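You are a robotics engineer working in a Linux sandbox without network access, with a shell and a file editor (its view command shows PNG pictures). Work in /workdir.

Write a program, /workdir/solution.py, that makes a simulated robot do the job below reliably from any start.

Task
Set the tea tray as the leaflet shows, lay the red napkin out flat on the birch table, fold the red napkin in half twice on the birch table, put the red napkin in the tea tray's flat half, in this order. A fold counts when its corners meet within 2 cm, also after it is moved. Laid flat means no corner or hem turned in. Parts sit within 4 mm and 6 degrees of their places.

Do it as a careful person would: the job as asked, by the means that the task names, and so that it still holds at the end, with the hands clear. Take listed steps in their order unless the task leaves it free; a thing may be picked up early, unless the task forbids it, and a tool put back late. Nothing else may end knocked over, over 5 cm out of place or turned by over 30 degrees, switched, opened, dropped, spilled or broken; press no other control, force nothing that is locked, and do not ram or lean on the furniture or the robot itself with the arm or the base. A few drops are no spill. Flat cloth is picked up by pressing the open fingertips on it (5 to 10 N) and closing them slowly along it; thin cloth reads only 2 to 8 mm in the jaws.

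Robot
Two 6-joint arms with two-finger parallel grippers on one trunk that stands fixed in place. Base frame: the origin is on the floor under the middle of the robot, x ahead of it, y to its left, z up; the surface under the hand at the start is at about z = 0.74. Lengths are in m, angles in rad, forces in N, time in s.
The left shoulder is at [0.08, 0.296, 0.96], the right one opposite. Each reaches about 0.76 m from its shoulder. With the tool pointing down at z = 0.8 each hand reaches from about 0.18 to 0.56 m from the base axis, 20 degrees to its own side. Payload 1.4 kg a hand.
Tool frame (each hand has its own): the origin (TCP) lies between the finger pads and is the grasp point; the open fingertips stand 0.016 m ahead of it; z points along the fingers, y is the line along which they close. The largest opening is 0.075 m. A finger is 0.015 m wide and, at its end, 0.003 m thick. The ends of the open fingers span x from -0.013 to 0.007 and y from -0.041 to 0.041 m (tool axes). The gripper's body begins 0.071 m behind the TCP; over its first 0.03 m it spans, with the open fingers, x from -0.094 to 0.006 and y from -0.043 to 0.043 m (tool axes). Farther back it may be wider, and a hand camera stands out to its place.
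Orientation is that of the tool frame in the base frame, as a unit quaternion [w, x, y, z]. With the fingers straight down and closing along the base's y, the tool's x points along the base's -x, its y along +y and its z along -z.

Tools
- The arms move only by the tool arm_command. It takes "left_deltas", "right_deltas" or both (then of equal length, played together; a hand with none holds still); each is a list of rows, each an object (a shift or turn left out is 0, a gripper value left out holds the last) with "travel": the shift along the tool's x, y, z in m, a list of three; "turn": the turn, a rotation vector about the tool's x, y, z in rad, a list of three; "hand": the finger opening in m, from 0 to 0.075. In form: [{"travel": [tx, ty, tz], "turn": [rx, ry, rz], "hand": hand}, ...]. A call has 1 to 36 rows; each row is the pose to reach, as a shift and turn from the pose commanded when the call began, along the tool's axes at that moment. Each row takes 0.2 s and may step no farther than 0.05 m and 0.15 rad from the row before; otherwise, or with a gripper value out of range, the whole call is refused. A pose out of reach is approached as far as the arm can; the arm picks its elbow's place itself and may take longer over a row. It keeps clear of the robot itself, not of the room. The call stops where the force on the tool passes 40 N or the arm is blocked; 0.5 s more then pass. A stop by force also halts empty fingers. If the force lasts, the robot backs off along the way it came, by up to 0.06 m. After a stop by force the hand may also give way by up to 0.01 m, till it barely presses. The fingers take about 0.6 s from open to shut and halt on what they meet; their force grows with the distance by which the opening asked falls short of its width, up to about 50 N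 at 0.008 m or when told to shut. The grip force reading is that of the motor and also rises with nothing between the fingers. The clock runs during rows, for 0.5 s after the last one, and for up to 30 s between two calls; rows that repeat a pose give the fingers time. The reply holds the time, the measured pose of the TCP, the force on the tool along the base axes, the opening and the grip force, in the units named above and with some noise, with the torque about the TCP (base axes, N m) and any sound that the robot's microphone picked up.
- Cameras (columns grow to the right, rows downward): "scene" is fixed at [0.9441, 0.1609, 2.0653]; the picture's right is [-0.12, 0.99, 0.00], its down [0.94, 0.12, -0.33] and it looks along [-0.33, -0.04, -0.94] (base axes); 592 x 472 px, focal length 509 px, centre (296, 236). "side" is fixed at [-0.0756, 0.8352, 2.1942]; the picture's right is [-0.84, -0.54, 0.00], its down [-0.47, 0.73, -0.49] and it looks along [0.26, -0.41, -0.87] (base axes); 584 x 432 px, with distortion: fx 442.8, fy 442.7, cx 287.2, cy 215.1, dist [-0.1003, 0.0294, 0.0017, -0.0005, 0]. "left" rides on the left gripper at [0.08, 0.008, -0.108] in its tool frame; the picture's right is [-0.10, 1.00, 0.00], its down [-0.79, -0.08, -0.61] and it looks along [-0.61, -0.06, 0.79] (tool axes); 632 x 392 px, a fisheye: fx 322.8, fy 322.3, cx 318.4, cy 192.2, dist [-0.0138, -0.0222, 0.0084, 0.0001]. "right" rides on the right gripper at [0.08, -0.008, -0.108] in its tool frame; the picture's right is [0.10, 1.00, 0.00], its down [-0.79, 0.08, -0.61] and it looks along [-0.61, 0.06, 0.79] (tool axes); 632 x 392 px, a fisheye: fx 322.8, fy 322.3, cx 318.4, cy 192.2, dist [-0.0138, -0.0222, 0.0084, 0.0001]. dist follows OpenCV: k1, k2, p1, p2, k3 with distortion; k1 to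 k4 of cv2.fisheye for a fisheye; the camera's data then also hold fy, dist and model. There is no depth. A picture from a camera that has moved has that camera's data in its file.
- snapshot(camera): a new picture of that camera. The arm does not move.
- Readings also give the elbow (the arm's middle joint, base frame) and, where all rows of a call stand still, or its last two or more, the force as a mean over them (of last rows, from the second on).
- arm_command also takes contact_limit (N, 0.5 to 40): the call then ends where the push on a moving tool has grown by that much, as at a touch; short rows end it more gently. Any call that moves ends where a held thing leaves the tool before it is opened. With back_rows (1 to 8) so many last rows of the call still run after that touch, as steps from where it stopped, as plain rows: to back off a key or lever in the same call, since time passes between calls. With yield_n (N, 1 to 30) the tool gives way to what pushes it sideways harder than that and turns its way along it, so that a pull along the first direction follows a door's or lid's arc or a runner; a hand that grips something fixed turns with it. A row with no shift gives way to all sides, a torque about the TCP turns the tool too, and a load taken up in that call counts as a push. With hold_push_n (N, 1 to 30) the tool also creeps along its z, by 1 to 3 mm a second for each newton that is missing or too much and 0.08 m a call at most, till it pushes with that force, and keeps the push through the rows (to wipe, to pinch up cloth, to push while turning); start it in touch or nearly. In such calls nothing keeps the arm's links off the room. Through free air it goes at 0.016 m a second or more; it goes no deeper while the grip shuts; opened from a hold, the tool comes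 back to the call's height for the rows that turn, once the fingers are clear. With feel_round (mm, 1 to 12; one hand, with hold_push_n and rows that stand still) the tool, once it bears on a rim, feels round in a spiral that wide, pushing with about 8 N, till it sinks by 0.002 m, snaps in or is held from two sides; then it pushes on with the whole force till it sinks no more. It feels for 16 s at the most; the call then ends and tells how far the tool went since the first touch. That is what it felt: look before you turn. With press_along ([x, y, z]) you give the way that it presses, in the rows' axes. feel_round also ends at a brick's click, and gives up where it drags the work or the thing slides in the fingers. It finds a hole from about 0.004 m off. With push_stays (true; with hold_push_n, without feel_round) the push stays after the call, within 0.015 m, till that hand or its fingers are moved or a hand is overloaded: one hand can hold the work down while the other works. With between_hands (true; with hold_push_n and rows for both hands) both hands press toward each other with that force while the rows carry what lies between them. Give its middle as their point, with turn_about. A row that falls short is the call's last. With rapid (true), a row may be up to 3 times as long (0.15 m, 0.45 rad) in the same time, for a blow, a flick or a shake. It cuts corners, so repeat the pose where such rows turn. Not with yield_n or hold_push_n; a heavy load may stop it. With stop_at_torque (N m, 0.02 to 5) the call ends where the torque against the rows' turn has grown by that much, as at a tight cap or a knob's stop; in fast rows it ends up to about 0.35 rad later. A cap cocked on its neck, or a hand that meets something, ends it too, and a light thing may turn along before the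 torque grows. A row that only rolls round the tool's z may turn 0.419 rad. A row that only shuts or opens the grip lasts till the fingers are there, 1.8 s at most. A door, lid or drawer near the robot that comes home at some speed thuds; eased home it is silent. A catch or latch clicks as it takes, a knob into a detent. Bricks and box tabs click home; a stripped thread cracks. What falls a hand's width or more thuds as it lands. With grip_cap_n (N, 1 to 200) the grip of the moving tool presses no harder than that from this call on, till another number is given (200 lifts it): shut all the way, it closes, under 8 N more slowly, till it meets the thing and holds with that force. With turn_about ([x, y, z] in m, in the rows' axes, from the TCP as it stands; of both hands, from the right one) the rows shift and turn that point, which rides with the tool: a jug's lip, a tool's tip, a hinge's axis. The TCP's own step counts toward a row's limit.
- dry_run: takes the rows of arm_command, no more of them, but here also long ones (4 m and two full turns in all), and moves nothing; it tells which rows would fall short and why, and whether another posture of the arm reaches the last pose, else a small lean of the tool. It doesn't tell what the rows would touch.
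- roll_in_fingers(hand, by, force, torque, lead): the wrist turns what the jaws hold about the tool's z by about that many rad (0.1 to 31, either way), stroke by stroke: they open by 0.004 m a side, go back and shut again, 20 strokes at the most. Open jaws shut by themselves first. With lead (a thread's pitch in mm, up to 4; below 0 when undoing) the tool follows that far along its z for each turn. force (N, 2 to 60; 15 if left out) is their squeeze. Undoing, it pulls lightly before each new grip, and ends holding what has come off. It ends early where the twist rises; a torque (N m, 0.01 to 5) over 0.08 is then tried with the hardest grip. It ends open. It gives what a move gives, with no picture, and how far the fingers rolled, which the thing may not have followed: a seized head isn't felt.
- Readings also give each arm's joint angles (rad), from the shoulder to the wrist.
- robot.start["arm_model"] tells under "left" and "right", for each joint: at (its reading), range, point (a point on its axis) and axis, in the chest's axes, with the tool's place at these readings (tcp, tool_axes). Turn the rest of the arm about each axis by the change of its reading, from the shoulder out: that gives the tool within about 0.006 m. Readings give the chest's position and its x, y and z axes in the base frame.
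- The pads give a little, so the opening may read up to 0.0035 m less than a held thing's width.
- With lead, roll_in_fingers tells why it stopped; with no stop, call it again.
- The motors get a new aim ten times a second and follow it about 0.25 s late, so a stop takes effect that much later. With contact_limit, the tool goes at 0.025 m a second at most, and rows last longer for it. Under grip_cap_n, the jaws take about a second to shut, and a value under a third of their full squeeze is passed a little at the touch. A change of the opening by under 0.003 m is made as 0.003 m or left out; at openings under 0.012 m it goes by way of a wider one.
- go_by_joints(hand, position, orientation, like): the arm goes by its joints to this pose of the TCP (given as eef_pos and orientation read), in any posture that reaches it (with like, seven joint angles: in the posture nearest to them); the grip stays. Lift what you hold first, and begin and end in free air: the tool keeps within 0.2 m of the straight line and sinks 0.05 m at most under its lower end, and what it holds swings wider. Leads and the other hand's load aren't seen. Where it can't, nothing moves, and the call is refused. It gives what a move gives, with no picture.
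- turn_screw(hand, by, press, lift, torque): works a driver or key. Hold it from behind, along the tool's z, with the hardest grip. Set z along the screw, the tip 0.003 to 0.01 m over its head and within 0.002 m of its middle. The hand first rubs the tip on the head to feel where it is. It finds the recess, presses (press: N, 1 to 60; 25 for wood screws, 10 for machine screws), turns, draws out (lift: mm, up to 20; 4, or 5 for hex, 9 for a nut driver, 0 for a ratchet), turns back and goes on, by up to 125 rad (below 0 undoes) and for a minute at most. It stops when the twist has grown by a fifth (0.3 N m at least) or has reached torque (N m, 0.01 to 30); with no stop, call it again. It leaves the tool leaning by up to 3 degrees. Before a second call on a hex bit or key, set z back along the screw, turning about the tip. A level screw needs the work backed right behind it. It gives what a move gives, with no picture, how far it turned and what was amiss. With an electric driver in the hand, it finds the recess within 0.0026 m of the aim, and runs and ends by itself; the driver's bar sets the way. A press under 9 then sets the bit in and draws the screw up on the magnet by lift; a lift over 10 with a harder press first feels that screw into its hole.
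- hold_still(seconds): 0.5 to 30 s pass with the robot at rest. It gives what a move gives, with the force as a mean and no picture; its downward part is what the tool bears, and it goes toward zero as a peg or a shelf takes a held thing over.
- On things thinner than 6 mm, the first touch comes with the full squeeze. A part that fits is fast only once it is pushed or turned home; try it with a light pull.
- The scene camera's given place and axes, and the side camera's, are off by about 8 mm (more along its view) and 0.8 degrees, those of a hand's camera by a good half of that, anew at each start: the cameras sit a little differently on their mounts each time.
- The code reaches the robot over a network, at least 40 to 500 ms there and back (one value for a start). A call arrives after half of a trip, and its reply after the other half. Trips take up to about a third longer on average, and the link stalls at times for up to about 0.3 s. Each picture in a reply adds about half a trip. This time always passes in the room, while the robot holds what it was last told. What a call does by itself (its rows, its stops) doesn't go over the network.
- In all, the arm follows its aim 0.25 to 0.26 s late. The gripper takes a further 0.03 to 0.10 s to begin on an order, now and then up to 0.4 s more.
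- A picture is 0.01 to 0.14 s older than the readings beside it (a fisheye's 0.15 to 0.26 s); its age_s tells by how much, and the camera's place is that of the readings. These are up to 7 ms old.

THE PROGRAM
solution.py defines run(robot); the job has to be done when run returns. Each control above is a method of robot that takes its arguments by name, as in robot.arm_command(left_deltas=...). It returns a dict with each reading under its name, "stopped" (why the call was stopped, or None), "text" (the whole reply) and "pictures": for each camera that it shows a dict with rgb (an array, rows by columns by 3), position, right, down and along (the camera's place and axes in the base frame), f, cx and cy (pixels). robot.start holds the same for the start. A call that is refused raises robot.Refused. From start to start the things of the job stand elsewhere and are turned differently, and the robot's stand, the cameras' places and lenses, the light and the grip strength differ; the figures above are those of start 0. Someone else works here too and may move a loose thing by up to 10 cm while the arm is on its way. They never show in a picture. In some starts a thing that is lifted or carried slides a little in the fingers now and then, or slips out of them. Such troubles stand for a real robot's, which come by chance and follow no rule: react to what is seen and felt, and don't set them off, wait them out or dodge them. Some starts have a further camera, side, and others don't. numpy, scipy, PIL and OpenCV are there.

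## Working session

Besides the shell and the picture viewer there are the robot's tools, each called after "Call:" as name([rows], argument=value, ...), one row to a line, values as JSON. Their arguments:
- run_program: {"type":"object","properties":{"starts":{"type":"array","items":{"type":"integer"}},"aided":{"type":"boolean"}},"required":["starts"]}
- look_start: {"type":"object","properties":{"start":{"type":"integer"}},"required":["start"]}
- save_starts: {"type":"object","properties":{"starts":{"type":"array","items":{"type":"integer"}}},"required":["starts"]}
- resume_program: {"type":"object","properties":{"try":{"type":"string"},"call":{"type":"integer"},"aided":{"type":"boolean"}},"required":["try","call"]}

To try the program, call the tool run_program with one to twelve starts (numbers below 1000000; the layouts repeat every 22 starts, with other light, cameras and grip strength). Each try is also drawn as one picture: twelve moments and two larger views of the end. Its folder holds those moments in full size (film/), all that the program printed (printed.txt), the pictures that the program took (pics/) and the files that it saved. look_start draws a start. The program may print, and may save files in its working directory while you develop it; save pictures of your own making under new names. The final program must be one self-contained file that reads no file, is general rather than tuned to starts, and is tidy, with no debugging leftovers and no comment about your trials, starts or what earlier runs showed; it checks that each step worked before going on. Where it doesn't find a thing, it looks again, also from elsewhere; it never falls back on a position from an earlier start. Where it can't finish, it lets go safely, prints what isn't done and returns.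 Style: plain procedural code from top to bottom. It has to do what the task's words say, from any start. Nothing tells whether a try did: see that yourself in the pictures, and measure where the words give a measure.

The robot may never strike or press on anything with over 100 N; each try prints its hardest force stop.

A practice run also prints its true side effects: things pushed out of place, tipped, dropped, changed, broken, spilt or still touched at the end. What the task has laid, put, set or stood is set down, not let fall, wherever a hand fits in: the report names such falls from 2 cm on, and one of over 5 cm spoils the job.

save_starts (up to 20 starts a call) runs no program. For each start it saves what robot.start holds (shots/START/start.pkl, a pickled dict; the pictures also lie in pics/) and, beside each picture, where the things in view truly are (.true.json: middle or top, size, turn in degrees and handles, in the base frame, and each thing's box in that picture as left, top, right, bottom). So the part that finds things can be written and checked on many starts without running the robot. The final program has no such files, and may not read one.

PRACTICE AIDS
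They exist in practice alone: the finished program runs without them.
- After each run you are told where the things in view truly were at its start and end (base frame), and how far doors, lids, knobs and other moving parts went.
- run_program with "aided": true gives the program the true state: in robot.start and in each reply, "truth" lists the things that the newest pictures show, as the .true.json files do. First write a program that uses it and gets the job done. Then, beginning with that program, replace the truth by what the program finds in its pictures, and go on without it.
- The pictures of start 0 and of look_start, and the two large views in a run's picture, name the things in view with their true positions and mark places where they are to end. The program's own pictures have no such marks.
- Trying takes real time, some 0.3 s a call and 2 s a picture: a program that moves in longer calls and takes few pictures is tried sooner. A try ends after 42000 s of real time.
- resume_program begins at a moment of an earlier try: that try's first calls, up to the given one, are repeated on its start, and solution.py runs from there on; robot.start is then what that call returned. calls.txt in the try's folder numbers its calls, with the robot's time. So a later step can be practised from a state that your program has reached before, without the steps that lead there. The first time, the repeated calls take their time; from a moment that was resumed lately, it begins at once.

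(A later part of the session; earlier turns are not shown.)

```bash
cd /workdir && cat src/d_parts.py
```

```text
# ---------------------------------------------------------------- seeing the parts
# A part is a stack of drums (radius, foot, top) on its own z axis. "bore" is the radius of its opening; "grip" is
# the radius by which it is held and how low the fingertips may go; "step" is the colour step at its silhouette;
# "tint" is its colour beside the table's, with the leeway.

GREEN, TEAL = (-0.55, -0.12, 0.45, 0.24), (-0.8, 0.2, 0.55, 0.2)
BAMBOO, WHITE = (0.17, -0.18, 0.13, 0.17), (-0.1, 0.2, 0.11, 0.16)
PARTS = {
    "mint tea tin": {"drums": [(0.0244, 0.0005, 0.06)], "grip": (0.0244, 0.028), "tint": GREEN},
    "sugar pot": {"drums": [(0.021, 0.0015, 0.044)], "bore": 0.018, "grip": (0.021, 0.02), "tint": WHITE},
    "sugar pot lid": {"drums": [(0.0165, 0.0015, 0.008), (0.0215, 0.008, 0.018)], "grip": (0.0215, 0.008),
                      "tint": BAMBOO, "on": "sugar pot", "sinks": 0.008},
    "tea cup": {"drums": [(0.028, 0.002, 0.072)], "bore": 0.025, "grip": (0.028, 0.036), "tint": TEAL},
    "tea infuser": {"drums": [(0.0235, 0.0015, 0.042), (0.029, 0.042, 0.054)], "bore": 0.022, "grip": (0.029, 0.042),
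                    "tint": WHITE, "on": "tea cup", "sinks": 0.042},
    "cup lid": {"drums": [(0.0212, 0.0015, 0.007), (0.029, 0.007, 0.0115), (0.009, 0.019, 0.03)], "grip": (0.009, 0.019),
                "tint": TEAL, "on": "tea infuser", "sinks": 0.007},
}
PLAINEST_FIRST = ("mint tea tin", "tea cup", "cup lid", "sugar pot lid", "tea infuser", "sugar pot")


def height(name):
    return PARTS[name]["drums"][-1][2]


def widest(name):
    """Radius and top of a part's widest drum."""
    radius, _, top = max(PARTS[name]["drums"])
    return radius, top


def part_outline(name, frame, eye):
    """A part's rims and sides, for the part at pose `frame`; some of them lie behind the part itself."""
    part, edges = PARTS[name], []
    x, y, _ = apply(inverse(frame), eye)
    for radius, foot, top in part["drums"]:
        count = 16 if radius < 0.01 else 40
        edges += [ring(UP * top, radius, ANY, count), ring(UP * foot, radius, ANY, count)]
        for side in (-1, 1):
            angle = np.arctan2(y, x) + side * np.arccos(min(1.0, radius / (np.hypot(x, y) + 1e-9)))
            outward = np.array([np.cos(angle), np.sin(angle), 0])
            edges.append(edge(radius * outward + UP * (foot + 0.002), radius * outward + UP * (top - 0.002), outward,
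                              ANY, int((top - foot) / 0.003) + 1))
    if "bore" in part:
        edges.append(ring(UP * height(name), part["bore"], BRIGHTER))
    return placed(frame, np.vstack(edges))


def drums_of(frames):
    return [(frame,) + drum for name, frame in frames.items() for drum in PARTS[name]["drums"]]


def insert_drums(tray):
    """The tray's insert, as far as it hides what stands in its recesses."""
    return [(on_table(tray) @ pose((x, y, 0)), radius + 0.003, 0, TRAY_INSERT) for x, y, radius in RECESSES.values()]


def at_each(frames, points):
    """The same points of a thing, for each of many poses of it."""
    return points @ frames[:, :3, :3].swapaxes(1, 2) + frames[:, None, :3, 3]


def resting_poses(w, name, spots):
    """The poses in which a part can rest with its foot over these spots: upright, or leaning off the board."""
    board, foot = on_table(w["places"]["board"]), PARTS[name]["drums"][0][0] - 0.0015
    spots = np.c_[spots, np.full(len(spots), TABLE_Z)]
    local = apply(inverse(board), spots)[:, :2]
    beyond = np.abs(local) - BOARD
    inside = beyond.max(1) <= 0
    outward = np.where(inside[:, None], beyond == beyond.max(1, keepdims=True), np.maximum(beyond, 0))
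    off = np.where(inside, beyond.max(1), np.linalg.norm(outward, axis=1))
    downhill = np.cross(UP, unit(outward * np.sign(local)) @ board[:3, :2].T)
    lean = np.arctan(BOARD_TOP / np.maximum(off + 0.95 * foot, 0.01))
    tray = apply(inverse(on_table(w["places"]["tray"])), spots)[:, :2]
    level = np.where(np.all(np.abs(tray) < TRAY, 1), np.where(tray[:, 1] > INSERT_EDGE, TRAY_INSERT, TRAY_FLOOR),
                     np.where(off < 0.003, BOARD_TOP, 0))
    frames = np.tile(np.eye(4), (2, len(spots), 1, 1))
    frames[1, :, :3, :3] = Rotation.from_rotvec(downhill * lean[:, None]).as_matrix()
    frames[:, :, :3, 3] = spots + np.array([level, foot * np.sin(lean)])[:, :, None] * UP
    return frames[np.array([(off < 0.003) | (off > foot - 0.003), (off > -0.01) & (off < foot + 0.002)])]


def tint_share(w, view, name, frames):
    """For each pose of a part: how much of its picture has its colour, and how much of it shows."""
    radius, top = widest(name)
    foot = max(PARTS[name]["drums"])[1]
    body = np.vstack([0.75 * radius * spokes(6) + UP * z for z in (top, 0.5 * (foot + top), 0.8 * foot + 0.2 * top)])
    pixels = project(view, at_each(frames, body))
    tint, shows = PARTS[name]["tint"], sample(view["free"], pixels)
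    gaps = (sample(tints(w, view), pixels) - tint[:2]) / tint[2:]
    return np.mean(shows / (1 + np.sum(gaps ** 2, -1) ** 3), 1), shows.mean(1)


def outline_scores(view, name, frames, drums):
    """For each pose of a part: how well its outline fits a picture."""
    eye, scores = view["pose"][:3, 3], np.zeros(len(frames))
    rays = frames[:, :3, 3] - eye
    groups = np.unique(np.round(np.c_[unit(rays) / 0.15, frames[:, :2, 2] / 0.1]), axis=0, return_inverse=True)[1].ravel()
    maps = edge_maps(view, 3.5)
    for group in range(groups.max() + 1):
        members = np.flatnonzero(groups == group)
        middle = frames[members[len(members) // 2]]
        outline = part_outline(name, middle, eye)
        outline = outline[~hidden(outline[:, :3], eye, drums + drums_of({name: middle}))]
        normals = in_picture(view, view["pose"], outline)[1]
        ways = np.round(np.arctan2(normals[:, 1], normals[:, 0]) * 12 / np.pi).astype(int) % 12
        pixels = np.round(project(view, at_each(frames[members], apply(inverse(middle), outline[:, :3])))).astype(int)
        pixels = np.clip(pixels, 0, np.array(maps.shape[:0:-1]) - 1)
        scores[members] = maps[ways, pixels[..., 1], pixels[..., 0]].sum(1)
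    return scores


def nudged(frame, x):
    return frame @ small_motion(np.r_[x, 0])


def best_pose(w, name, views, frames, sigma=None, expected=None):
    """The pose near one of `frames` in which a part best fits the pictures, and how well it does (0 to 1)."""
    share, shows = np.sum([tint_share(w, view, name, frames) for view in views], 0)
    share = share / np.maximum(shows, 0.4 * len(views))
    frames, share, best = frames[share > 0.25], share[share > 0.25], (0.0, 0.0, None)
    if not len(frames):
        return None, 0.0
    views = [view for view in views if view["name"] in HANDS]
    drums = drums_of({other: frame for other, frame in w["parts"].items() if other != name})
    drums += insert_drums(w["places"]["tray"])
    scores = np.sqrt(np.minimum(share, 0.5)) * sum(outline_scores(view, name, frames, drums) for view in views)
    if expected is not None:
        ends = np.array([(0, 0, 0), UP * height(name)])
        scores *= 1 - np.minimum(np.linalg.norm(at_each(frames, ends) - apply(expected, ends), axis=2).max(1) * 25, 0.12)
    plainest = scores.max()
    while scores.max() > max(0.6 * plainest, 0):
        start = frames[scores.argmax()]

        def model_for(view):
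            def model(x):
                frame = nudged(start, x)
                return view["pose"], part_outline(name, frame, view["pose"][:3, 3]), drums + drums_of({name: frame})
            return view, range(5), model

        tilt = (3 if start[2, 2] < np.cos(4 * DEG) else 0.6) * DEG
        x, _, found = fit(np.zeros(5), np.array(sigma or (0.003, 0.003, 0.0015, tilt, tilt)),
                          [model_for(view) for view in views], (4, 3, 2, 2))
        print("    candidate", name, np.round(start[:3, 3], 3), round(np.arccos(start[2, 2]) / DEG), round(scores.max(), 1), np.round(share[scores.argmax()], 2), np.round(agreement(found), 2), np.round(x * 1000, 1))  #DBG
        best = max(best, (agreement(found)[0] * scores.max(), agreement(found)[0], nudged(start, x)), key=lambda b: b[0])
        like = np.linalg.norm(frames[:, :3, 3] - start[:3, 3], axis=1) < 0.006
        scores[like & (frames[:, :3, 2] @ start[:3, 2] > np.cos(5 * DEG))] = 0
        plainest *= 1.08
    return best[2], best[1]


def free_poses(w, name, spots):
    """The resting poses of a part over these spots that no other part is in the way of."""
    frames = resting_poses(w, name, spots)
    for other, frame in w["parts"].items():
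        if other != name:
            gaps = np.linalg.norm(frames[:, :2, 3] - frame[:2, 3], axis=1)
            frames = frames[gaps > 0.8 * (widest(name)[0] + widest(other)[0])]
    return frames


def find_parts(w, views):
    """Find the parts that aren't set yet. Returns the names of those that weren't found."""
    spots = grid((0.22, 0.003), (0.45, 0.003), (0, 1)) + (-0.18, 0.15, 0)
    spots = apply(on_table(w["places"]["table"]), spots)[:, :2]
    w["parts"] = {name: w["parts"][name] for name in w["set"]}
    for name in PLAINEST_FIRST:
        if name not in w["set"]:
            frame, share = best_pose(w, name, views, free_poses(w, name, spots))
            if share > 0.35:
                w["parts"][name] = frame
    return [name for name in PARTS if name not in w["parts"]]


def move_tray(w, place):
    """Note a new place of the tray, and of the parts that are set in it."""
    motion = on_table(place) @ inverse(on_table(w["places"]["tray"]))
    w["parts"].update({name: motion @ w["parts"][name] for name in w["set"]})
    w["places"]["tray"] = place


def look(w, hand):
    """A picture of a hand's camera; the furniture in it corrects the hand's pose and the tray's place."""
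    remember(w)  #DBG
    view, start = take(w, hand), on_table(w["places"]["tray"])
    tip = inverse(w["mounts"][hand] @ small_motion(w["errors"][hand][15:]))

    def model_for(names):
        def model(x):
            camera, places = view["pose"] @ small_motion(x[:6]), dict(w["places"], tray=w["places"]["tray"] + x[6:])
            frames = dict(w["parts"])
            frames.update({name: on_table(places["tray"]) @ inverse(start) @ frames[name] for name in w["set"]})
            outlines = [part_outline(name, frames[name], camera[:3, 3]) for name in w["set"] if "tray" in names]
            if hand in w["held"]:
                frames[w["held"][hand][0]] = camera @ tip @ w["held"][hand][1]
            drums = [(frame, radius + 0.002 * (name not in w["set"]), foot, top)
                     for name, frame in frames.items() for radius, foot, top in PARTS[name]["drums"]]
            drums += [drum for name, drum in zip(RECESSES, insert_drums(places["tray"])) if name in w["set"]]
            return camera, np.vstack([room_outline(places, camera, names)] + outlines), drums
        return view, range(9), model

    sigma = np.r_[[0.003] * 3, [0.008] * 3, 0.001, 0.001, 0.005]
    x, _, found = fit(np.zeros(9), sigma, [model_for(["tray"]), model_for(["table", "board"])], (12, 9, 7, 5, 3, 2, 2))
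    print("  look", len(w["robot"].log) - 1, np.round([agreement([one]) for one in found], 2).ravel(), np.round(x * 1000, 1))  #DBG
    camera = view["pose"] @ small_motion(x[:6])
    w["local"][hand] = camera @ inverse(view["pose"])
    move_tray(w, w["places"]["tray"] + x[6:])
    return dict(view, pose=camera, tray=agreement(found[:1])[0])


def near_poses(frame, shifts):
    frames = np.tile(frame, (len(shifts), 1, 1))
    frames[:, :3, 3] += shifts
    return frames


def see_loose(w, view, name, within):
    """Find a loose part again near its last place. True if it is there."""
    shifts = grid((within, 0.0012), (within, 0.0012), (0, 1))
    frames = np.vstack([free_poses(w, name, w["parts"][name][:2, 3] + shifts[:, :2]), near_poses(w["parts"][name], shifts)])
    frame, share = best_pose(w, name, [view], frames, expected=w["parts"][name])
    if share > 0.35:
        w["parts"][name] = frame
        print("    loose", np.round(apply(frame, UP * height(name) / 2), 4), round(np.arccos(frame[2, 2]) / DEG, 1), round(share, 2), truth(w, name))  #DBG
    return share > 0.35


def see_held(w, view):
    """Find how the part in a hand sits between its fingers. True if it could be made out."""
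    hand = view["name"]
    name, held = w["held"][hand]
    tip = hand_pose(w, hand)
    if PARTS[name]["grip"][0] == widest(name)[0]:
        view = dict(view, free=free_area(w, view, fingers=False))
    shifts = grid((0.009, 0.001), (0.001, 0.001), (0.009, 0.001)) @ tip[:3, :3].T
    pitches = [tip @ pose((0, 0, 0.01), rot((0, pitch, 0))) @ pose((0, 0, -0.01)) @ held for pitch, in grid((21 * DEG, 1.5 * DEG))]
    frames = np.vstack([near_poses(frame, shifts) for frame in pitches])
    frame, share = best_pose(w, name, [view], frames, (0.002, 0.0007, 0.002, 0.5 * DEG, 3 * DEG), tip @ held)
    if share > 0.45:
        w["held"][hand] = name, inverse(tip) @ frame
        print("    held", np.round(w["held"][hand][1][:3, 3] * 1000, 1), np.round(w["held"][hand][1][:2, 2] / DEG, 1), round(share, 2))  #DBG
    w["parts"][name] = tip @ w["held"][hand][1]
    return share > 0.45


def goal_of(w, name):
    """Where a part belongs, and how deep it goes in."""
    if name in RECESSES:
        return on_table(w["places"]["tray"]) @ pose(RECESSES[name][:2] + (TRAY_FLOOR,)), TRAY_INSERT - TRAY_FLOOR
    below, sinks = PARTS[name]["on"], PARTS[name]["sinks"]
    return pose(apply(w["parts"][below], UP * (height(below) - sinks))), sinks


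def see_seated(w, view, name):
    """Find a part that was let go at its place. True if it sits there; if it is perched, its pose is noted."""
    goal, _ = goal_of(w, name)
    middle, tilts = pose(UP * height(name) / 2), grid((20 * DEG, 4 * DEG), (20 * DEG, 4 * DEG))
    shifts = grid((0.006, 0.0015), (0.006, 0.0015), (0.006, 0.002)) + 0.004 * UP
    frames = np.vstack([near_poses(nudged(goal @ middle, np.r_[0, 0, 0, tilt]) @ inverse(middle), shifts)
                        for tilt in tilts[np.linalg.norm(tilts, axis=1) < 21 * DEG]])
    frame, share = best_pose(w, name, [view], frames, expected=goal)
    if share < 0.3:
        del w["parts"][name]
        return False
    off = frame[:3, 3] - goal[:3, 3]
    print("    seated?", np.round(off * 1000, 1), round(np.arccos(frame[2, 2]) / DEG, 1), round(share, 2), truth(w, name))  #DBG
    seated = np.linalg.norm(off[:2]) < 0.004 and off[2] < 0.0035 and frame[2, 2] > np.cos(4.5 * DEG)
    w["parts"][name] = shifted(goal, np.r_[off[:2], 0] * min(1, 0.0014 / np.linalg.norm(off[:2]))) if seated else frame
    return seated


# ---------------------------------------------------------------- planning grasps

PLATE = (0.178, 0.8, 0.895)                # the robot's own plate: front, underside, top
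TRAVEL_Z = 0.89


def hand_points(width):
    """Points on the fingers, the gripper's body, its camera and the wrist, in the tool frame."""
    camera = box_corners((0.074, 0.102), (-0.023, 0.023), (-0.104, -0.132))
    stalk = box_corners((0.0, 0.08), (-0.012, 0.012), (-0.11, -0.13))
    wrist = box_corners((-0.08, -0.005), (-0.035, 0.035), (-0.1, -0.2))
    shares = np.linspace(0, 0.5, 3)[:, None, None, None]
    points = np.vstack([(solid[:, None] * shares + solid[None] * (1 - shares)).reshape(-1, 3)
                        for solid in hand_solids(width) + [camera, stalk, wrist]])
    return np.unique(points.round(4), axis=0)


def clearance(w, points, but=()):
    """How far points keep from the table, the board, the tray, the robot's plate and the parts."""
    tray, board = (apply(inverse(on_table(w["places"][name])), points) for name in ("tray", "board"))
    gaps = [points[:, 2] - TABLE_Z,
            np.maximum(np.max(np.abs(board[:, :2]) - BOARD, 1), board[:, 2] - BOARD_TOP),
            np.maximum(np.max(np.abs(tray[:, :2]) - TRAY, 1), tray[:, 2] - TRAY_RIM),
            np.maximum(points[:, 0] - PLATE[0], np.maximum(PLATE[1] - points[:, 2], points[:, 2] - PLATE[2])) - 0.005]
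    for name, frame in w["parts"].items():
        if name not in but:
            local = apply(inverse(frame), points)
            gaps.append(np.maximum(np.hypot(local[:, 0], local[:, 1]) - widest(name)[0], local[:, 2] - height(name)))
    return np.min(gaps)


def facing(frame, azimuth):
    """A round part's pose, turned about its own axis so that its x axis points toward `azimuth`."""
    side = unit(np.cross(frame[:3, 2], (np.cos(azimuth), np.sin(azimuth), 0)))
    return pose(frame[:3, 3], np.c_[np.cross(side, frame[:3, 2]), side, frame[:3, 2]])


def grip_of(name, lean):
    """The tool's pose in a part's frame when it holds the part at this lean."""
    axes = tool(0, lean)
    on_axis = np.array([0.0005 + 0.003 * np.clip(lean / (35 * DEG), 0, 1), 0, TIP - 0.004 * np.sin(lean)])
    lowest = (0.007 - on_axis[0]) * np.sin(lean) + (TIP - on_axis[2]) * np.cos(lean)
    return pose(UP * (PARTS[name]["grip"][1] + lowest) - axes @ on_axis, axes)


def wide_for(name):
    return min(OPEN, 2 * PARTS[name]["grip"][0] + 0.02)


def rise_for(name):
    """How far the hand goes up from a part for its fingers to be well clear of it."""
    return height(name) - PARTS[name]["grip"][1] + 0.02


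def best_azimuth(w, hand, name, frame, grip, rise, but):
    """The side from which to hold a part at `frame`, and a mark for it: below 0 it can't be done."""
    radial = np.arctan2(*(frame[:3, 3] - w["arms"][hand]["base"])[1::-1])
    points, best = hand_points(wide_for(name)), (-np.inf, 0.0)
    for turn in np.array([0, 15, -15, 30, -30, 45, -45, 60, -60, 75, -75, 90, -90]) * DEG:
        targets = [facing(frame, radial + turn) @ pose(UP * up) @ grip for up in (0, rise)]
        room = min(joint_room(w, hand, target) for target in targets)
        gap = min(clearance(w, apply(target, points), but) for target in targets)
        mark = min(1.0, room / 0.15, (gap - 0.002) / 0.009) - 0.12 * abs(turn)
        best = max(best, (mark, radial + turn))
        if best[0] >= 1 - 0.12 * abs(turn):
            break
    return best


def stack_of(name):
    """A part and those that it comes to lie on."""
    return [name] + (stack_of(PARTS[name]["on"]) if "on" in PARTS[name] else [])


def plan_move(w, hand, name):
    """The lean and the azimuth with which a part is best taken, so that it can be set down as well."""
    plans, (goal, depth) = [], goal_of(w, name)
    for lean in np.arange(0, 56, 5) * DEG:
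        grip = grip_of(name, lean)
        taking, azimuth = best_azimuth(w, hand, name, w["parts"][name], grip, rise_for(name), [name])
        setting, _ = best_azimuth(w, hand, name, goal, grip, depth + 0.02, stack_of(name))
        plans.append((min(taking, setting) + 0.1 * max(taking, setting) - 0.2 * abs(lean - 15 * DEG), lean, azimuth))
    print("  plan", name, np.round(max(plans)[0], 2), np.round(np.array(max(plans)[1:]) / DEG))  #DBG
    return max(plans)[1:]


def low_route(w, hand, target):
    """Poses that carry the held part to the tool pose `target`: round or over the others, and no higher than needed."""
    name, held = w["held"][hand]
    body = np.vstack([radius * spokes(12) + UP * z for radius, foot, top in PARTS[name]["drums"] for z in (foot, top)])
    points, here, routes = np.vstack([hand_points(opening(w, hand)), apply(held, body)]), aim(w, hand), []
    for detour in grid((0.08, 0.08), (0.08, 0.08), (0, 1)):
        route = [shifted(between(here, target, share), detour * np.sin(share * np.pi)) for share in np.linspace(0, 1, 21)]
        levels = np.full(len(route), min(here[2, 3], target[2, 3]))
        for index, step in enumerate(route):
            while levels[index] < 1.0 and clearance(w, apply(step, points) + UP * (levels[index] - step[2, 3]), [name]) < 0.012:
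                levels[index] += 0.006
        levels = np.max([np.pad(levels, 1)[first:first + len(route)] for first in range(3)], 0)
        route = [shifted(step, UP * (level - step[2, 3])) for step, level in zip(route, levels)]
        stuck = min(joint_room(w, hand, step) for step in route[2:-2:2]) < 0.03
        routes.append((np.mean(levels) + 0.08 * np.linalg.norm(detour) + stuck, route + [target]))
    return min(routes, key=lambda entry: entry[0])[1]


# ---------------------------------------------------------------- setting the tray

def travel(w, hand, target, grip=None):
    """Go up over all that stands on the table, across, and down to a pose."""
    corners = [shifted(end, UP * max(0, TRAVEL_Z - end[2, 3])) for end in (aim(w, hand), target)]
    for index, corner in enumerate(corners):
        while joint_room(w, hand, corners[index]) < 0.03 and apart(corner, corners[index])[0] < 0.1:
            corners[index] = corners[index] @ pose((0, 0, -0.01))
    return move(w, hand, *corners, target, grip=grip)


def holds(w, hand):
    return abs(opening(w, hand) + 0.001 - 2 * PARTS[w["held"][hand][0]]["grip"][0]) < 0.005


def let_go(w, hand):
    """Open the fingers and draw the hand up from the part that it held."""
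    name, _ = w["held"].pop(hand)
    set_grip(w, hand, wide_for(name))
    move(w, hand, shifted(aim(w, hand), UP * rise_for(name)), speed=0.08)


def pick(w, hand, name):
    """Take a loose part and lift it a little. True if it is in the hand."""
    lean, azimuth = plan_move(w, hand, name)
    grip = grip_of(name, lean)

    def above(gap):
        return facing(w["parts"][name], azimuth) @ pose(UP * gap) @ grip

    travel(w, hand, above(rise_for(name) + 0.015), grip=OPEN)
    come_to_rest(w)
    if not see_loose(w, look(w, hand), name, 0.02):
        return False
    lean, azimuth = plan_move(w, hand, name)
    grip = grip_of(name, lean)
    move(w, hand, above(rise_for(name)), speed=0.08, grip=wide_for(name))
    come_to_rest(w)
    for gap in (rise_for(name) - 0.012, 0.006):
        step_to(w, {hand: above(gap)}, contact_limit=15)
        if not see_loose(w, look(w, hand), name, 0.01):
            return False
    step_to(w, {hand: above(0)}, contact_limit=15)
    set_grip(w, hand, 0, grip_cap_n=30)
    w["held"][hand] = name, inverse(grip)
    print("  gripped", opening(w, hand), truth(w, name))  #DBG
    if holds(w, hand):
        w["commanded"][hand] = read_pose(w, hand)
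        upright = pose(apply(hand_pose(w, hand), inverse(grip)[:3, 3]) + 0.015 * UP, rot((0, 0, azimuth))) @ grip
        move(w, hand, shifted(aim(w, hand), 0.01 * UP), upright, speed=0.06)
        come_to_rest(w)
    if holds(w, hand):
        see_held(w, look(w, hand))
        return True
    let_go(w, hand)
    return False


def place(w, hand):
    """Set the held part in its place. True if it is seen to sit there."""
    name, held = w["held"][hand]
    goal, depth = goal_of(w, name)
    _, azimuth = best_azimuth(w, hand, name, goal, inverse(held), depth + 0.02, stack_of(name))

    def above(gap):
        return shifted(facing(goal_of(w, name)[0], azimuth), UP * gap) @ inverse(w["held"][hand][1])

    move(w, hand, *low_route(w, hand, above(depth + 0.026)), speed=0.12)
    for attempt in range(4):
        come_to_rest(w)
        for gap in (0.026, 0.017, 0.011, 0.007, 0.004, 0.002):
            if not holds(w, hand):
                break
            if gap < 0.02:
                step_to(w, {hand: above(depth + gap)})
            see_held(w, look(w, hand))
            off = w["parts"][name][:3, 3] - goal_of(w, name)[0][:3, 3]
            print("  over", np.round(off * 1000, 1), round(np.arccos(w["parts"][name][2, 2]) / DEG, 1), truth(w, name))  #DBG
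            if gap < 0.01 and np.linalg.norm(off[:2]) < 0.001:
                break
        if not holds(w, hand):
            break
        step_to(w, {hand: above(-0.002)}, contact_limit=10)
        left = (hand_pose(w, hand) @ w["held"][hand][1])[2, 3] - goal_of(w, name)[0][2, 3]
        print("  down", round(left * 1000, 1), w["reading"][hand + "_ft_force"])  #DBG
        if left < 0.0035:
            break
        move(w, hand, shifted(hand_pose(w, hand), UP * (depth - left + 0.03)), speed=0.06)
    dropped = not holds(w, hand)
    let_go(w, hand)
    come_to_rest(w)
    return not dropped and see_seated(w, look(w, hand), name)


def survey(w):
    """Look over the board and find the loose parts anew."""
    park(w)
    views = [take(w, w["fixed"][0])]
    for target in calibration_poses(w)["left"][:3]:
        move(w, "left", target, rest=3)
        views.append(look(w, "left"))
    return find_parts(w, views)


def set_tray(w, views):
    find_parts(w, views)
    for name in PARTS:
        for _ in range(4):
            print("==", name, w["reading"]["t"])  #DBG
            if name not in w["parts"]:
                survey(w)
            elif not pick(w, "left", name):
                del w["parts"][name]
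            elif place(w, "left"):
                w["set"].append(name)
                print("  SET", truth(w, name))  #DBG
                break
        else:
            raise RuntimeError("the " + name + " could not be set in its place")
```

```bash
cd /workdir && cat src/b_vision.py
```

```text
# ---------------------------------------------------------------- cameras

def stated_pose(picture):
    axes = np.transpose([picture["right"], picture["down"], picture["along"]])
    return pose(picture["position"], Rotation.from_matrix(axes).as_matrix())


def take(w, name):
    """A new picture, with its lens and what is needed to work out where it was taken from."""
    picture = w["robot"].snapshot(camera=name)["pictures"][name]
    view = {"name": name, "rgb": picture["rgb"].astype(np.float32), "stated": stated_pose(picture),
            "focal": np.array([picture["f"], picture.get("fy", picture["f"])]),
            "centre": np.array([picture["cx"], picture["cy"]]) - 0.5,
            "dist": picture.get("dist"), "fisheye": picture.get("model") == "fisheye", "blurred": {},
            "joints": {hand: joints_now(w, hand) for hand in HANDS},
            "openings": {hand: opening(w, hand) for hand in HANDS}}
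    view["pose"] = camera_pose(w, view, w["errors"][name])
    view["free"] = free_area(w, view)
    return view


def camera_pose(w, view, errors):
    name = view["name"]
    if name in HANDS:
        return correction(w["arms"][name], errors, view["joints"][name]) @ view["stated"] @ small_motion(errors[15:])
    return view["stated"] @ small_motion(errors)


def lens(view, local):
    """Pixels of points that are given in the camera's own axes."""
    x, y, z = local[..., 0], local[..., 1], local[..., 2]
    k = view["dist"]
    if view["fisheye"]:
        radius = np.hypot(x, y) + 1e-12
        angle = np.arctan2(radius, z)
        a2 = np.minimum(angle * angle, 2.2)
        scale = angle * (1 + a2 * (k[0] + a2 * (k[1] + a2 * (k[2] + a2 * k[3])))) / radius
        x, y = x * scale, y * scale
    else:
        x, y = x / np.maximum(z, 0.01), y / np.maximum(z, 0.01)
        if k is not None:
            r2 = np.minimum(x * x + y * y, 1.5)
            scale = 1 + r2 * (k[0] + r2 * (k[1] + r2 * k[4]))
            x, y = (x * scale + 2 * k[2] * x * y + k[3] * (r2 + 2 * x * x),
                    y * scale + 2 * k[3] * x * y + k[2] * (r2 + 2 * y * y))
    return np.stack([x, y], -1) * view["focal"] + view["centre"]


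def project(view, points, camera=None):
    return lens(view, apply(inverse(view["pose"] if camera is None else camera), points))


def sample(image, pixels):
    """Image values at any array of pixels; zero outside the picture."""
    shape = pixels.shape[:-1]
    flat = np.clip(pixels.reshape(-1, 2), -9, 9999).astype(np.float32)
    grid = np.vstack([flat, np.zeros((1000 - len(flat) % 1000, 2), np.float32)]).reshape(-1, 1000, 2)
    values = cv2.remap(image, grid, None, cv2.INTER_LINEAR)
    return values.reshape((-1,) + image.shape[2:])[:len(flat)].reshape(shape + image.shape[2:])


def box_corners(xs, ys, zs):
    return np.array([(x, y, z) for x in xs for y in ys for z in zs], float)


def hand_solids(width):
    """Convex pieces of the gripper in the tool frame: two fingers, the body, the camera on its stalk."""
    fingers = [np.vstack([box_corners((-0.006, 0.007), (inner, inner + side * 0.003), (TIP,)),
                          box_corners((-0.032, 0.007), (inner, inner + side * 0.009), (-0.02,)),
                          box_corners((-0.088, 0.007), (inner, inner + side * 0.027), (-0.062,))])
               for side, inner in ((-1, -width / 2), (1, width / 2))]
    pieces = [finger[part] for finger in fingers for part in (slice(0, 8), slice(4, 12))]
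    return pieces + [box_corners((-0.094, 0.008), (-0.05, 0.05), (-0.062, -0.1))]


def paint_out(mask, view, camera, points):
    """Clear from a mask the picture of a convex solid."""
    shares = np.linspace(0, 1, 6)[:, None, None, None]
    local = apply(inverse(camera), (points[:, None] * shares + points[None] * (1 - shares)).reshape(-1, 3))
    local = local[local[:, 2] > 0.005]
    if len(local):
        cv2.fillConvexPoly(mask, cv2.convexHull(np.clip(lens(view, local), -3000, 3000).astype(np.int32)), 0)


def free_area(w, view, fingers=True):
    """1 where the picture shows the room, 0 where the robot or the lens's rim is in the way."""
    mask = np.ones(view["rgb"].shape[:2], np.uint8)
    if view["fisheye"]:
        rows, columns = np.indices(mask.shape)
        mask[np.hypot(columns - view["centre"][0], rows - view["centre"][1]) > view["focal"][0]] = 0
    for hand in HANDS:
        tip, places = forward(w["arms"][hand], view["joints"][hand] + w["errors"][hand][:6])
        if hand == view["name"]:
            for solid in hand_solids(view["openings"][hand])[0 if fingers else -1:]:
                paint_out(mask, view, w["mounts"][hand] @ small_motion(w["errors"][hand][15:]), solid)
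            continue
        stalk = box_corners((0.0, 0.105), (-0.022, 0.022), (-0.1, -0.135))
        for solid in hand_solids(view["openings"][hand]) + [stalk]:
            paint_out(mask, view, view["pose"], apply(tip, solid))
        ball = 0.05 * unit(box_corners((-1, 0, 1), (-1, 0, 1), (-1, 0, 1)))[::2]
        chain = np.vstack([places[1:], apply(tip, (-0.044, 0, -0.1))])
        for a, b in zip(chain, chain[1:]):
            paint_out(mask, view, view["pose"], np.vstack([a + ball, b + ball]))
    margin = 9 if view["name"] in HANDS else 5
    return cv2.erode(mask, np.ones((margin, margin), np.uint8), borderValue=0).astype(np.float32)


# ---------------------------------------------------------------- fitting outlines to pictures
# An outline is an array with one row per point: place (3), direction of the edge (3), outward
# direction (3), and the colour step that is expected on going outward (3; zeros for any step).

GAMMA = 2.2                                # a lens blurs light, so edges are placed in light, not in pixel values
ANY = (0, 0, 0)
BRIGHTER = np.array([0.5, 0.5, 0.0])


def outline_of(points, along, outward, step):
    return np.hstack([np.broadcast_to(np.asarray(a, float), np.shape(points)) for a in (points, along, outward, step)])


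def edge(a, b, outward, step, count=24):
    return outline_of(np.linspace(a, b, count), unit(np.subtract(b, a)), outward, step)


def spokes(count):
    angles = np.arange(count) * 2 * np.pi / count
    return np.stack([np.cos(angles), np.sin(angles), 0 * angles], 1)


def ring(centre, radius, step, count=40):
    outward = spokes(count)
    return outline_of(centre + radius * outward, outward[:, [1, 0, 2]] * (-1, 1, 0), outward, step)


def placed(matrix, outline):
    turn = matrix[:3, :3].T
    return np.hstack([apply(matrix, outline[:, :3]), outline[:, 3:6] @ turn, outline[:, 6:9] @ turn, outline[:, 9:]])


def in_picture(view, camera, outline):
    """Pixels of an outline, and its outward normals in the picture."""
    points = outline[:, :3]
    pixels, ahead, outside = project(view, [points, points + 1e-4 * outline[:, 3:6], points + 1e-4 * outline[:, 6:9]],
                                     camera)
    normals = unit((ahead - pixels)[:, ::-1] * (1, -1))
    return pixels, normals * np.where(np.sum((outside - pixels) * normals, 1) < 0, -1, 1)[:, None]


def hidden(points, eye, drums):
    """Which points are hidden from the eye by drums, each given as (pose, radius, foot, top)."""
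    covered = np.zeros(len(points), bool)
    for frame, radius, foot, top in drums:
        start = apply(inverse(frame), points)
        ray = apply(inverse(frame), eye) - start + 1e-9
        square, dot = np.sum(ray[:, :2] ** 2, 1), np.sum(start[:, :2] * ray[:, :2], 1)
        root = np.sqrt(np.maximum(dot ** 2 - square * (np.sum(start[:, :2] ** 2, 1) - (radius - 0.0002) ** 2), 0))
        levels = np.sort((np.array([[foot + 0.0002], [top - 0.0002]]) - start[:, 2]) / ray[:, 2], 0)
        covered |= (np.maximum(np.maximum((-dot - root) / square, levels[0]), 0)
                    < np.minimum(np.minimum((-dot + root) / square, levels[1]), 1))
    return covered


def step_strength(steps, expected):
    """How well colour steps (points, ..., 3) agree with the steps expected at those points."""
    expected = expected.reshape((len(expected),) + (1,) * (steps.ndim - 2) + (3,))
    return np.where(expected.any(-1), np.sum(steps * expected, -1), np.linalg.norm(steps, axis=-1) / 1.7)


def find_edges(image, pixels, normals, expected, reach):
    """Offsets along the normals to the best edges within `reach` pixels, and the edges' strengths."""
    offsets = np.arange(-reach - 1.5, reach + 1.51, 0.5)
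    line = pixels[:, None] + offsets[None, :, None] * normals[:, None]
    sideways = (normals[:, ::-1] * (1, -1))[:, None]
    light = (sample(image, np.array([line - sideways, line, line + sideways])) ** GAMMA).mean(0) + 100
    profile = light * light.mean(1, keepdims=True) ** (1 / GAMMA - 1) / GAMMA
    strength, offsets = step_strength(profile[:, 4:] - profile[:, :-4], expected), offsets[3:-3]
    before, here, after = strength[:, :-2], strength[:, 1:-1], strength[:, 2:]
    merit = np.where((here >= before) & (here > after), np.sqrt(np.maximum(here, 0)), 0)
    best = np.arange(len(pixels)), np.argmax(merit * np.exp(-0.5 * (offsets / (0.8 * reach)) ** 2), 1)
    bend = np.minimum(before[best] - 2 * here[best] + after[best], -1e-6)
    fine = np.clip(0.25 * (before[best] - after[best]) / bend, -0.25, 0.25)
    return offsets[best[1]] + fine, merit[best] ** 2


def fit(x, sigma, models, reaches, expected=None):
    """Adjust parameters x until outlines lie on the edges in their pictures.

    Each model is (view, indices of the parameters it uses, function of x that gives the camera's pose, the
    outline and the drums that may hide it). Returns x, its covariance, and for each model which points
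    were looked for and which of them were found.
    """
    expected = x if expected is None else expected
    for reach in reaches:
        systems = []
        for view, used, model in models:
            camera, outline, drums = model(x)
            pixels, normals = in_picture(view, camera, outline)
            seen = ~hidden(outline[:, :3], camera[:3, 3], drums) & (sample(view["free"], pixels) > 0.99)
            offsets, strengths = find_edges(view["rgb"], pixels, normals, outline[:, 9:], reach)
            slopes = np.zeros((len(pixels), len(x)))
            for index in used:
                camera, outline, _ = model(x + 1e-6 * (np.arange(len(x)) == index))
                slopes[:, index] = np.sum((project(view, outline[:, :3], camera) - pixels) * normals, 1) / 1e-6
            systems.append((slopes, offsets, seen * np.clip((strengths - 3) / 12, 0, 1), seen))
        slopes, offsets, weights, _ = (np.concatenate(part) for part in zip(*systems))
        change = np.zeros(len(x))
        for spread in (0.7, 0.45, 0.3, 0.2, 0.2):
            trust = weights / (1 + ((offsets - slopes @ change) / (spread * reach)) ** 2) ** 2
            normal = slopes.T @ (slopes * trust[:, None]) + np.diag(sigma ** -2.0)
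            change = np.linalg.solve(normal, slopes.T @ (offsets * trust) + (expected - x) / sigma ** 2)
        x = x + change
    found = [(seen, (weights > 0.25) & (np.abs(offsets - slopes @ change) < 0.9))
             for slopes, offsets, weights, seen in systems]
    return x, np.linalg.inv(normal), found


def agreement(found):
    """The share of the points looked for that were found, and their number."""
    hits = sum(int(good.sum()) for _, good in found)
    return hits / max(1, sum(int(seen.sum()) for seen, _ in found)), hits


def match_scores(view, outline, candidates, blur, camera=None):
    """How well an outline fits at each set of candidate points (candidates, points, 3)."""
    camera = view["pose"] if camera is None else camera
    if blur not in view["blurred"]:
        view["blurred"][blur] = np.log(cv2.GaussianBlur(view["rgb"], (0, 0), blur) + 20)
    normals = 1.3 * blur * in_picture(view, camera, outline)[1]
    pixels = project(view, candidates, camera)
    steps = sample(view["blurred"][blur], pixels + normals) - sample(view["blurred"][blur], pixels - normals)
    strength = np.clip(step_strength(steps.swapaxes(0, 1), outline[:, 9:]).T, -0.1, 0.25)
    free = cv2.erode(view["free"], np.ones((int(2 * blur) + 1,) * 2, np.uint8), borderValue=0)
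    return np.sum(strength * sample(free, pixels), 1)


def edge_maps(view, reach):
    """For twelve directions: how near each pixel is to an edge that faces that way (1: on it, 0: out of reach)."""
    if "edges" not in view:
        image = cv2.GaussianBlur(16 * np.sqrt(view["rgb"] + 4), (0, 0), 1.3)
        slopes = np.array([cv2.Sobel(image, -1, 1, 0), cv2.Sobel(image, -1, 0, 1)])
        dx, dy = np.take_along_axis(slopes, np.hypot(*slopes).argmax(-1)[None, :, :, None], -1)[..., 0]
        edges, facing = cv2.Canny(np.int16(dx), np.int16(dy), 9, 18, L2gradient=True) > 0, np.arctan2(dy, dx)
        view["edges"] = np.array([cv2.distanceTransform(np.uint8(~edges | (np.abs(np.sin(facing - angle)) > 0.28)), cv2.DIST_L2, 3)
                                  for angle in np.arange(12) * np.pi / 12])
    return np.maximum(1 - view["edges"] / reach, 0) * view["free"]


def grid(*ranges):
    """All combinations of values from -limit to limit, for ranges given as (limit, step)."""
    axes = [np.arange(-round(limit / step), round(limit / step) + 1) * step for limit, step in ranges]
    return np.stack(np.meshgrid(*axes, indexing="ij"), -1).reshape(-1, len(ranges))


def top_view(view, image, xs, ys, height=0.0):
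    """An image of a view redrawn on a level plane; rows run along xs and columns along ys."""
    x, y = np.meshgrid(xs, ys, indexing="ij")
    return sample(image, project(view, np.stack([x, y, np.full_like(x, TABLE_Z + height)], -1)))



def chroma(rgb):
    """Redness and blueness, whatever the brightness."""
    logs = np.log(rgb + 10)
    return logs[..., [0, 2]] - logs[..., 1:2]


def tints(w, view):
    """A picture's colours beside that of the table top."""
    if "tints" not in view:
        view["tints"] = chroma(cv2.GaussianBlur(view["rgb"], (0, 0), 0.8)) - w["table tint"][view["name"]]
    return view["tints"]
```

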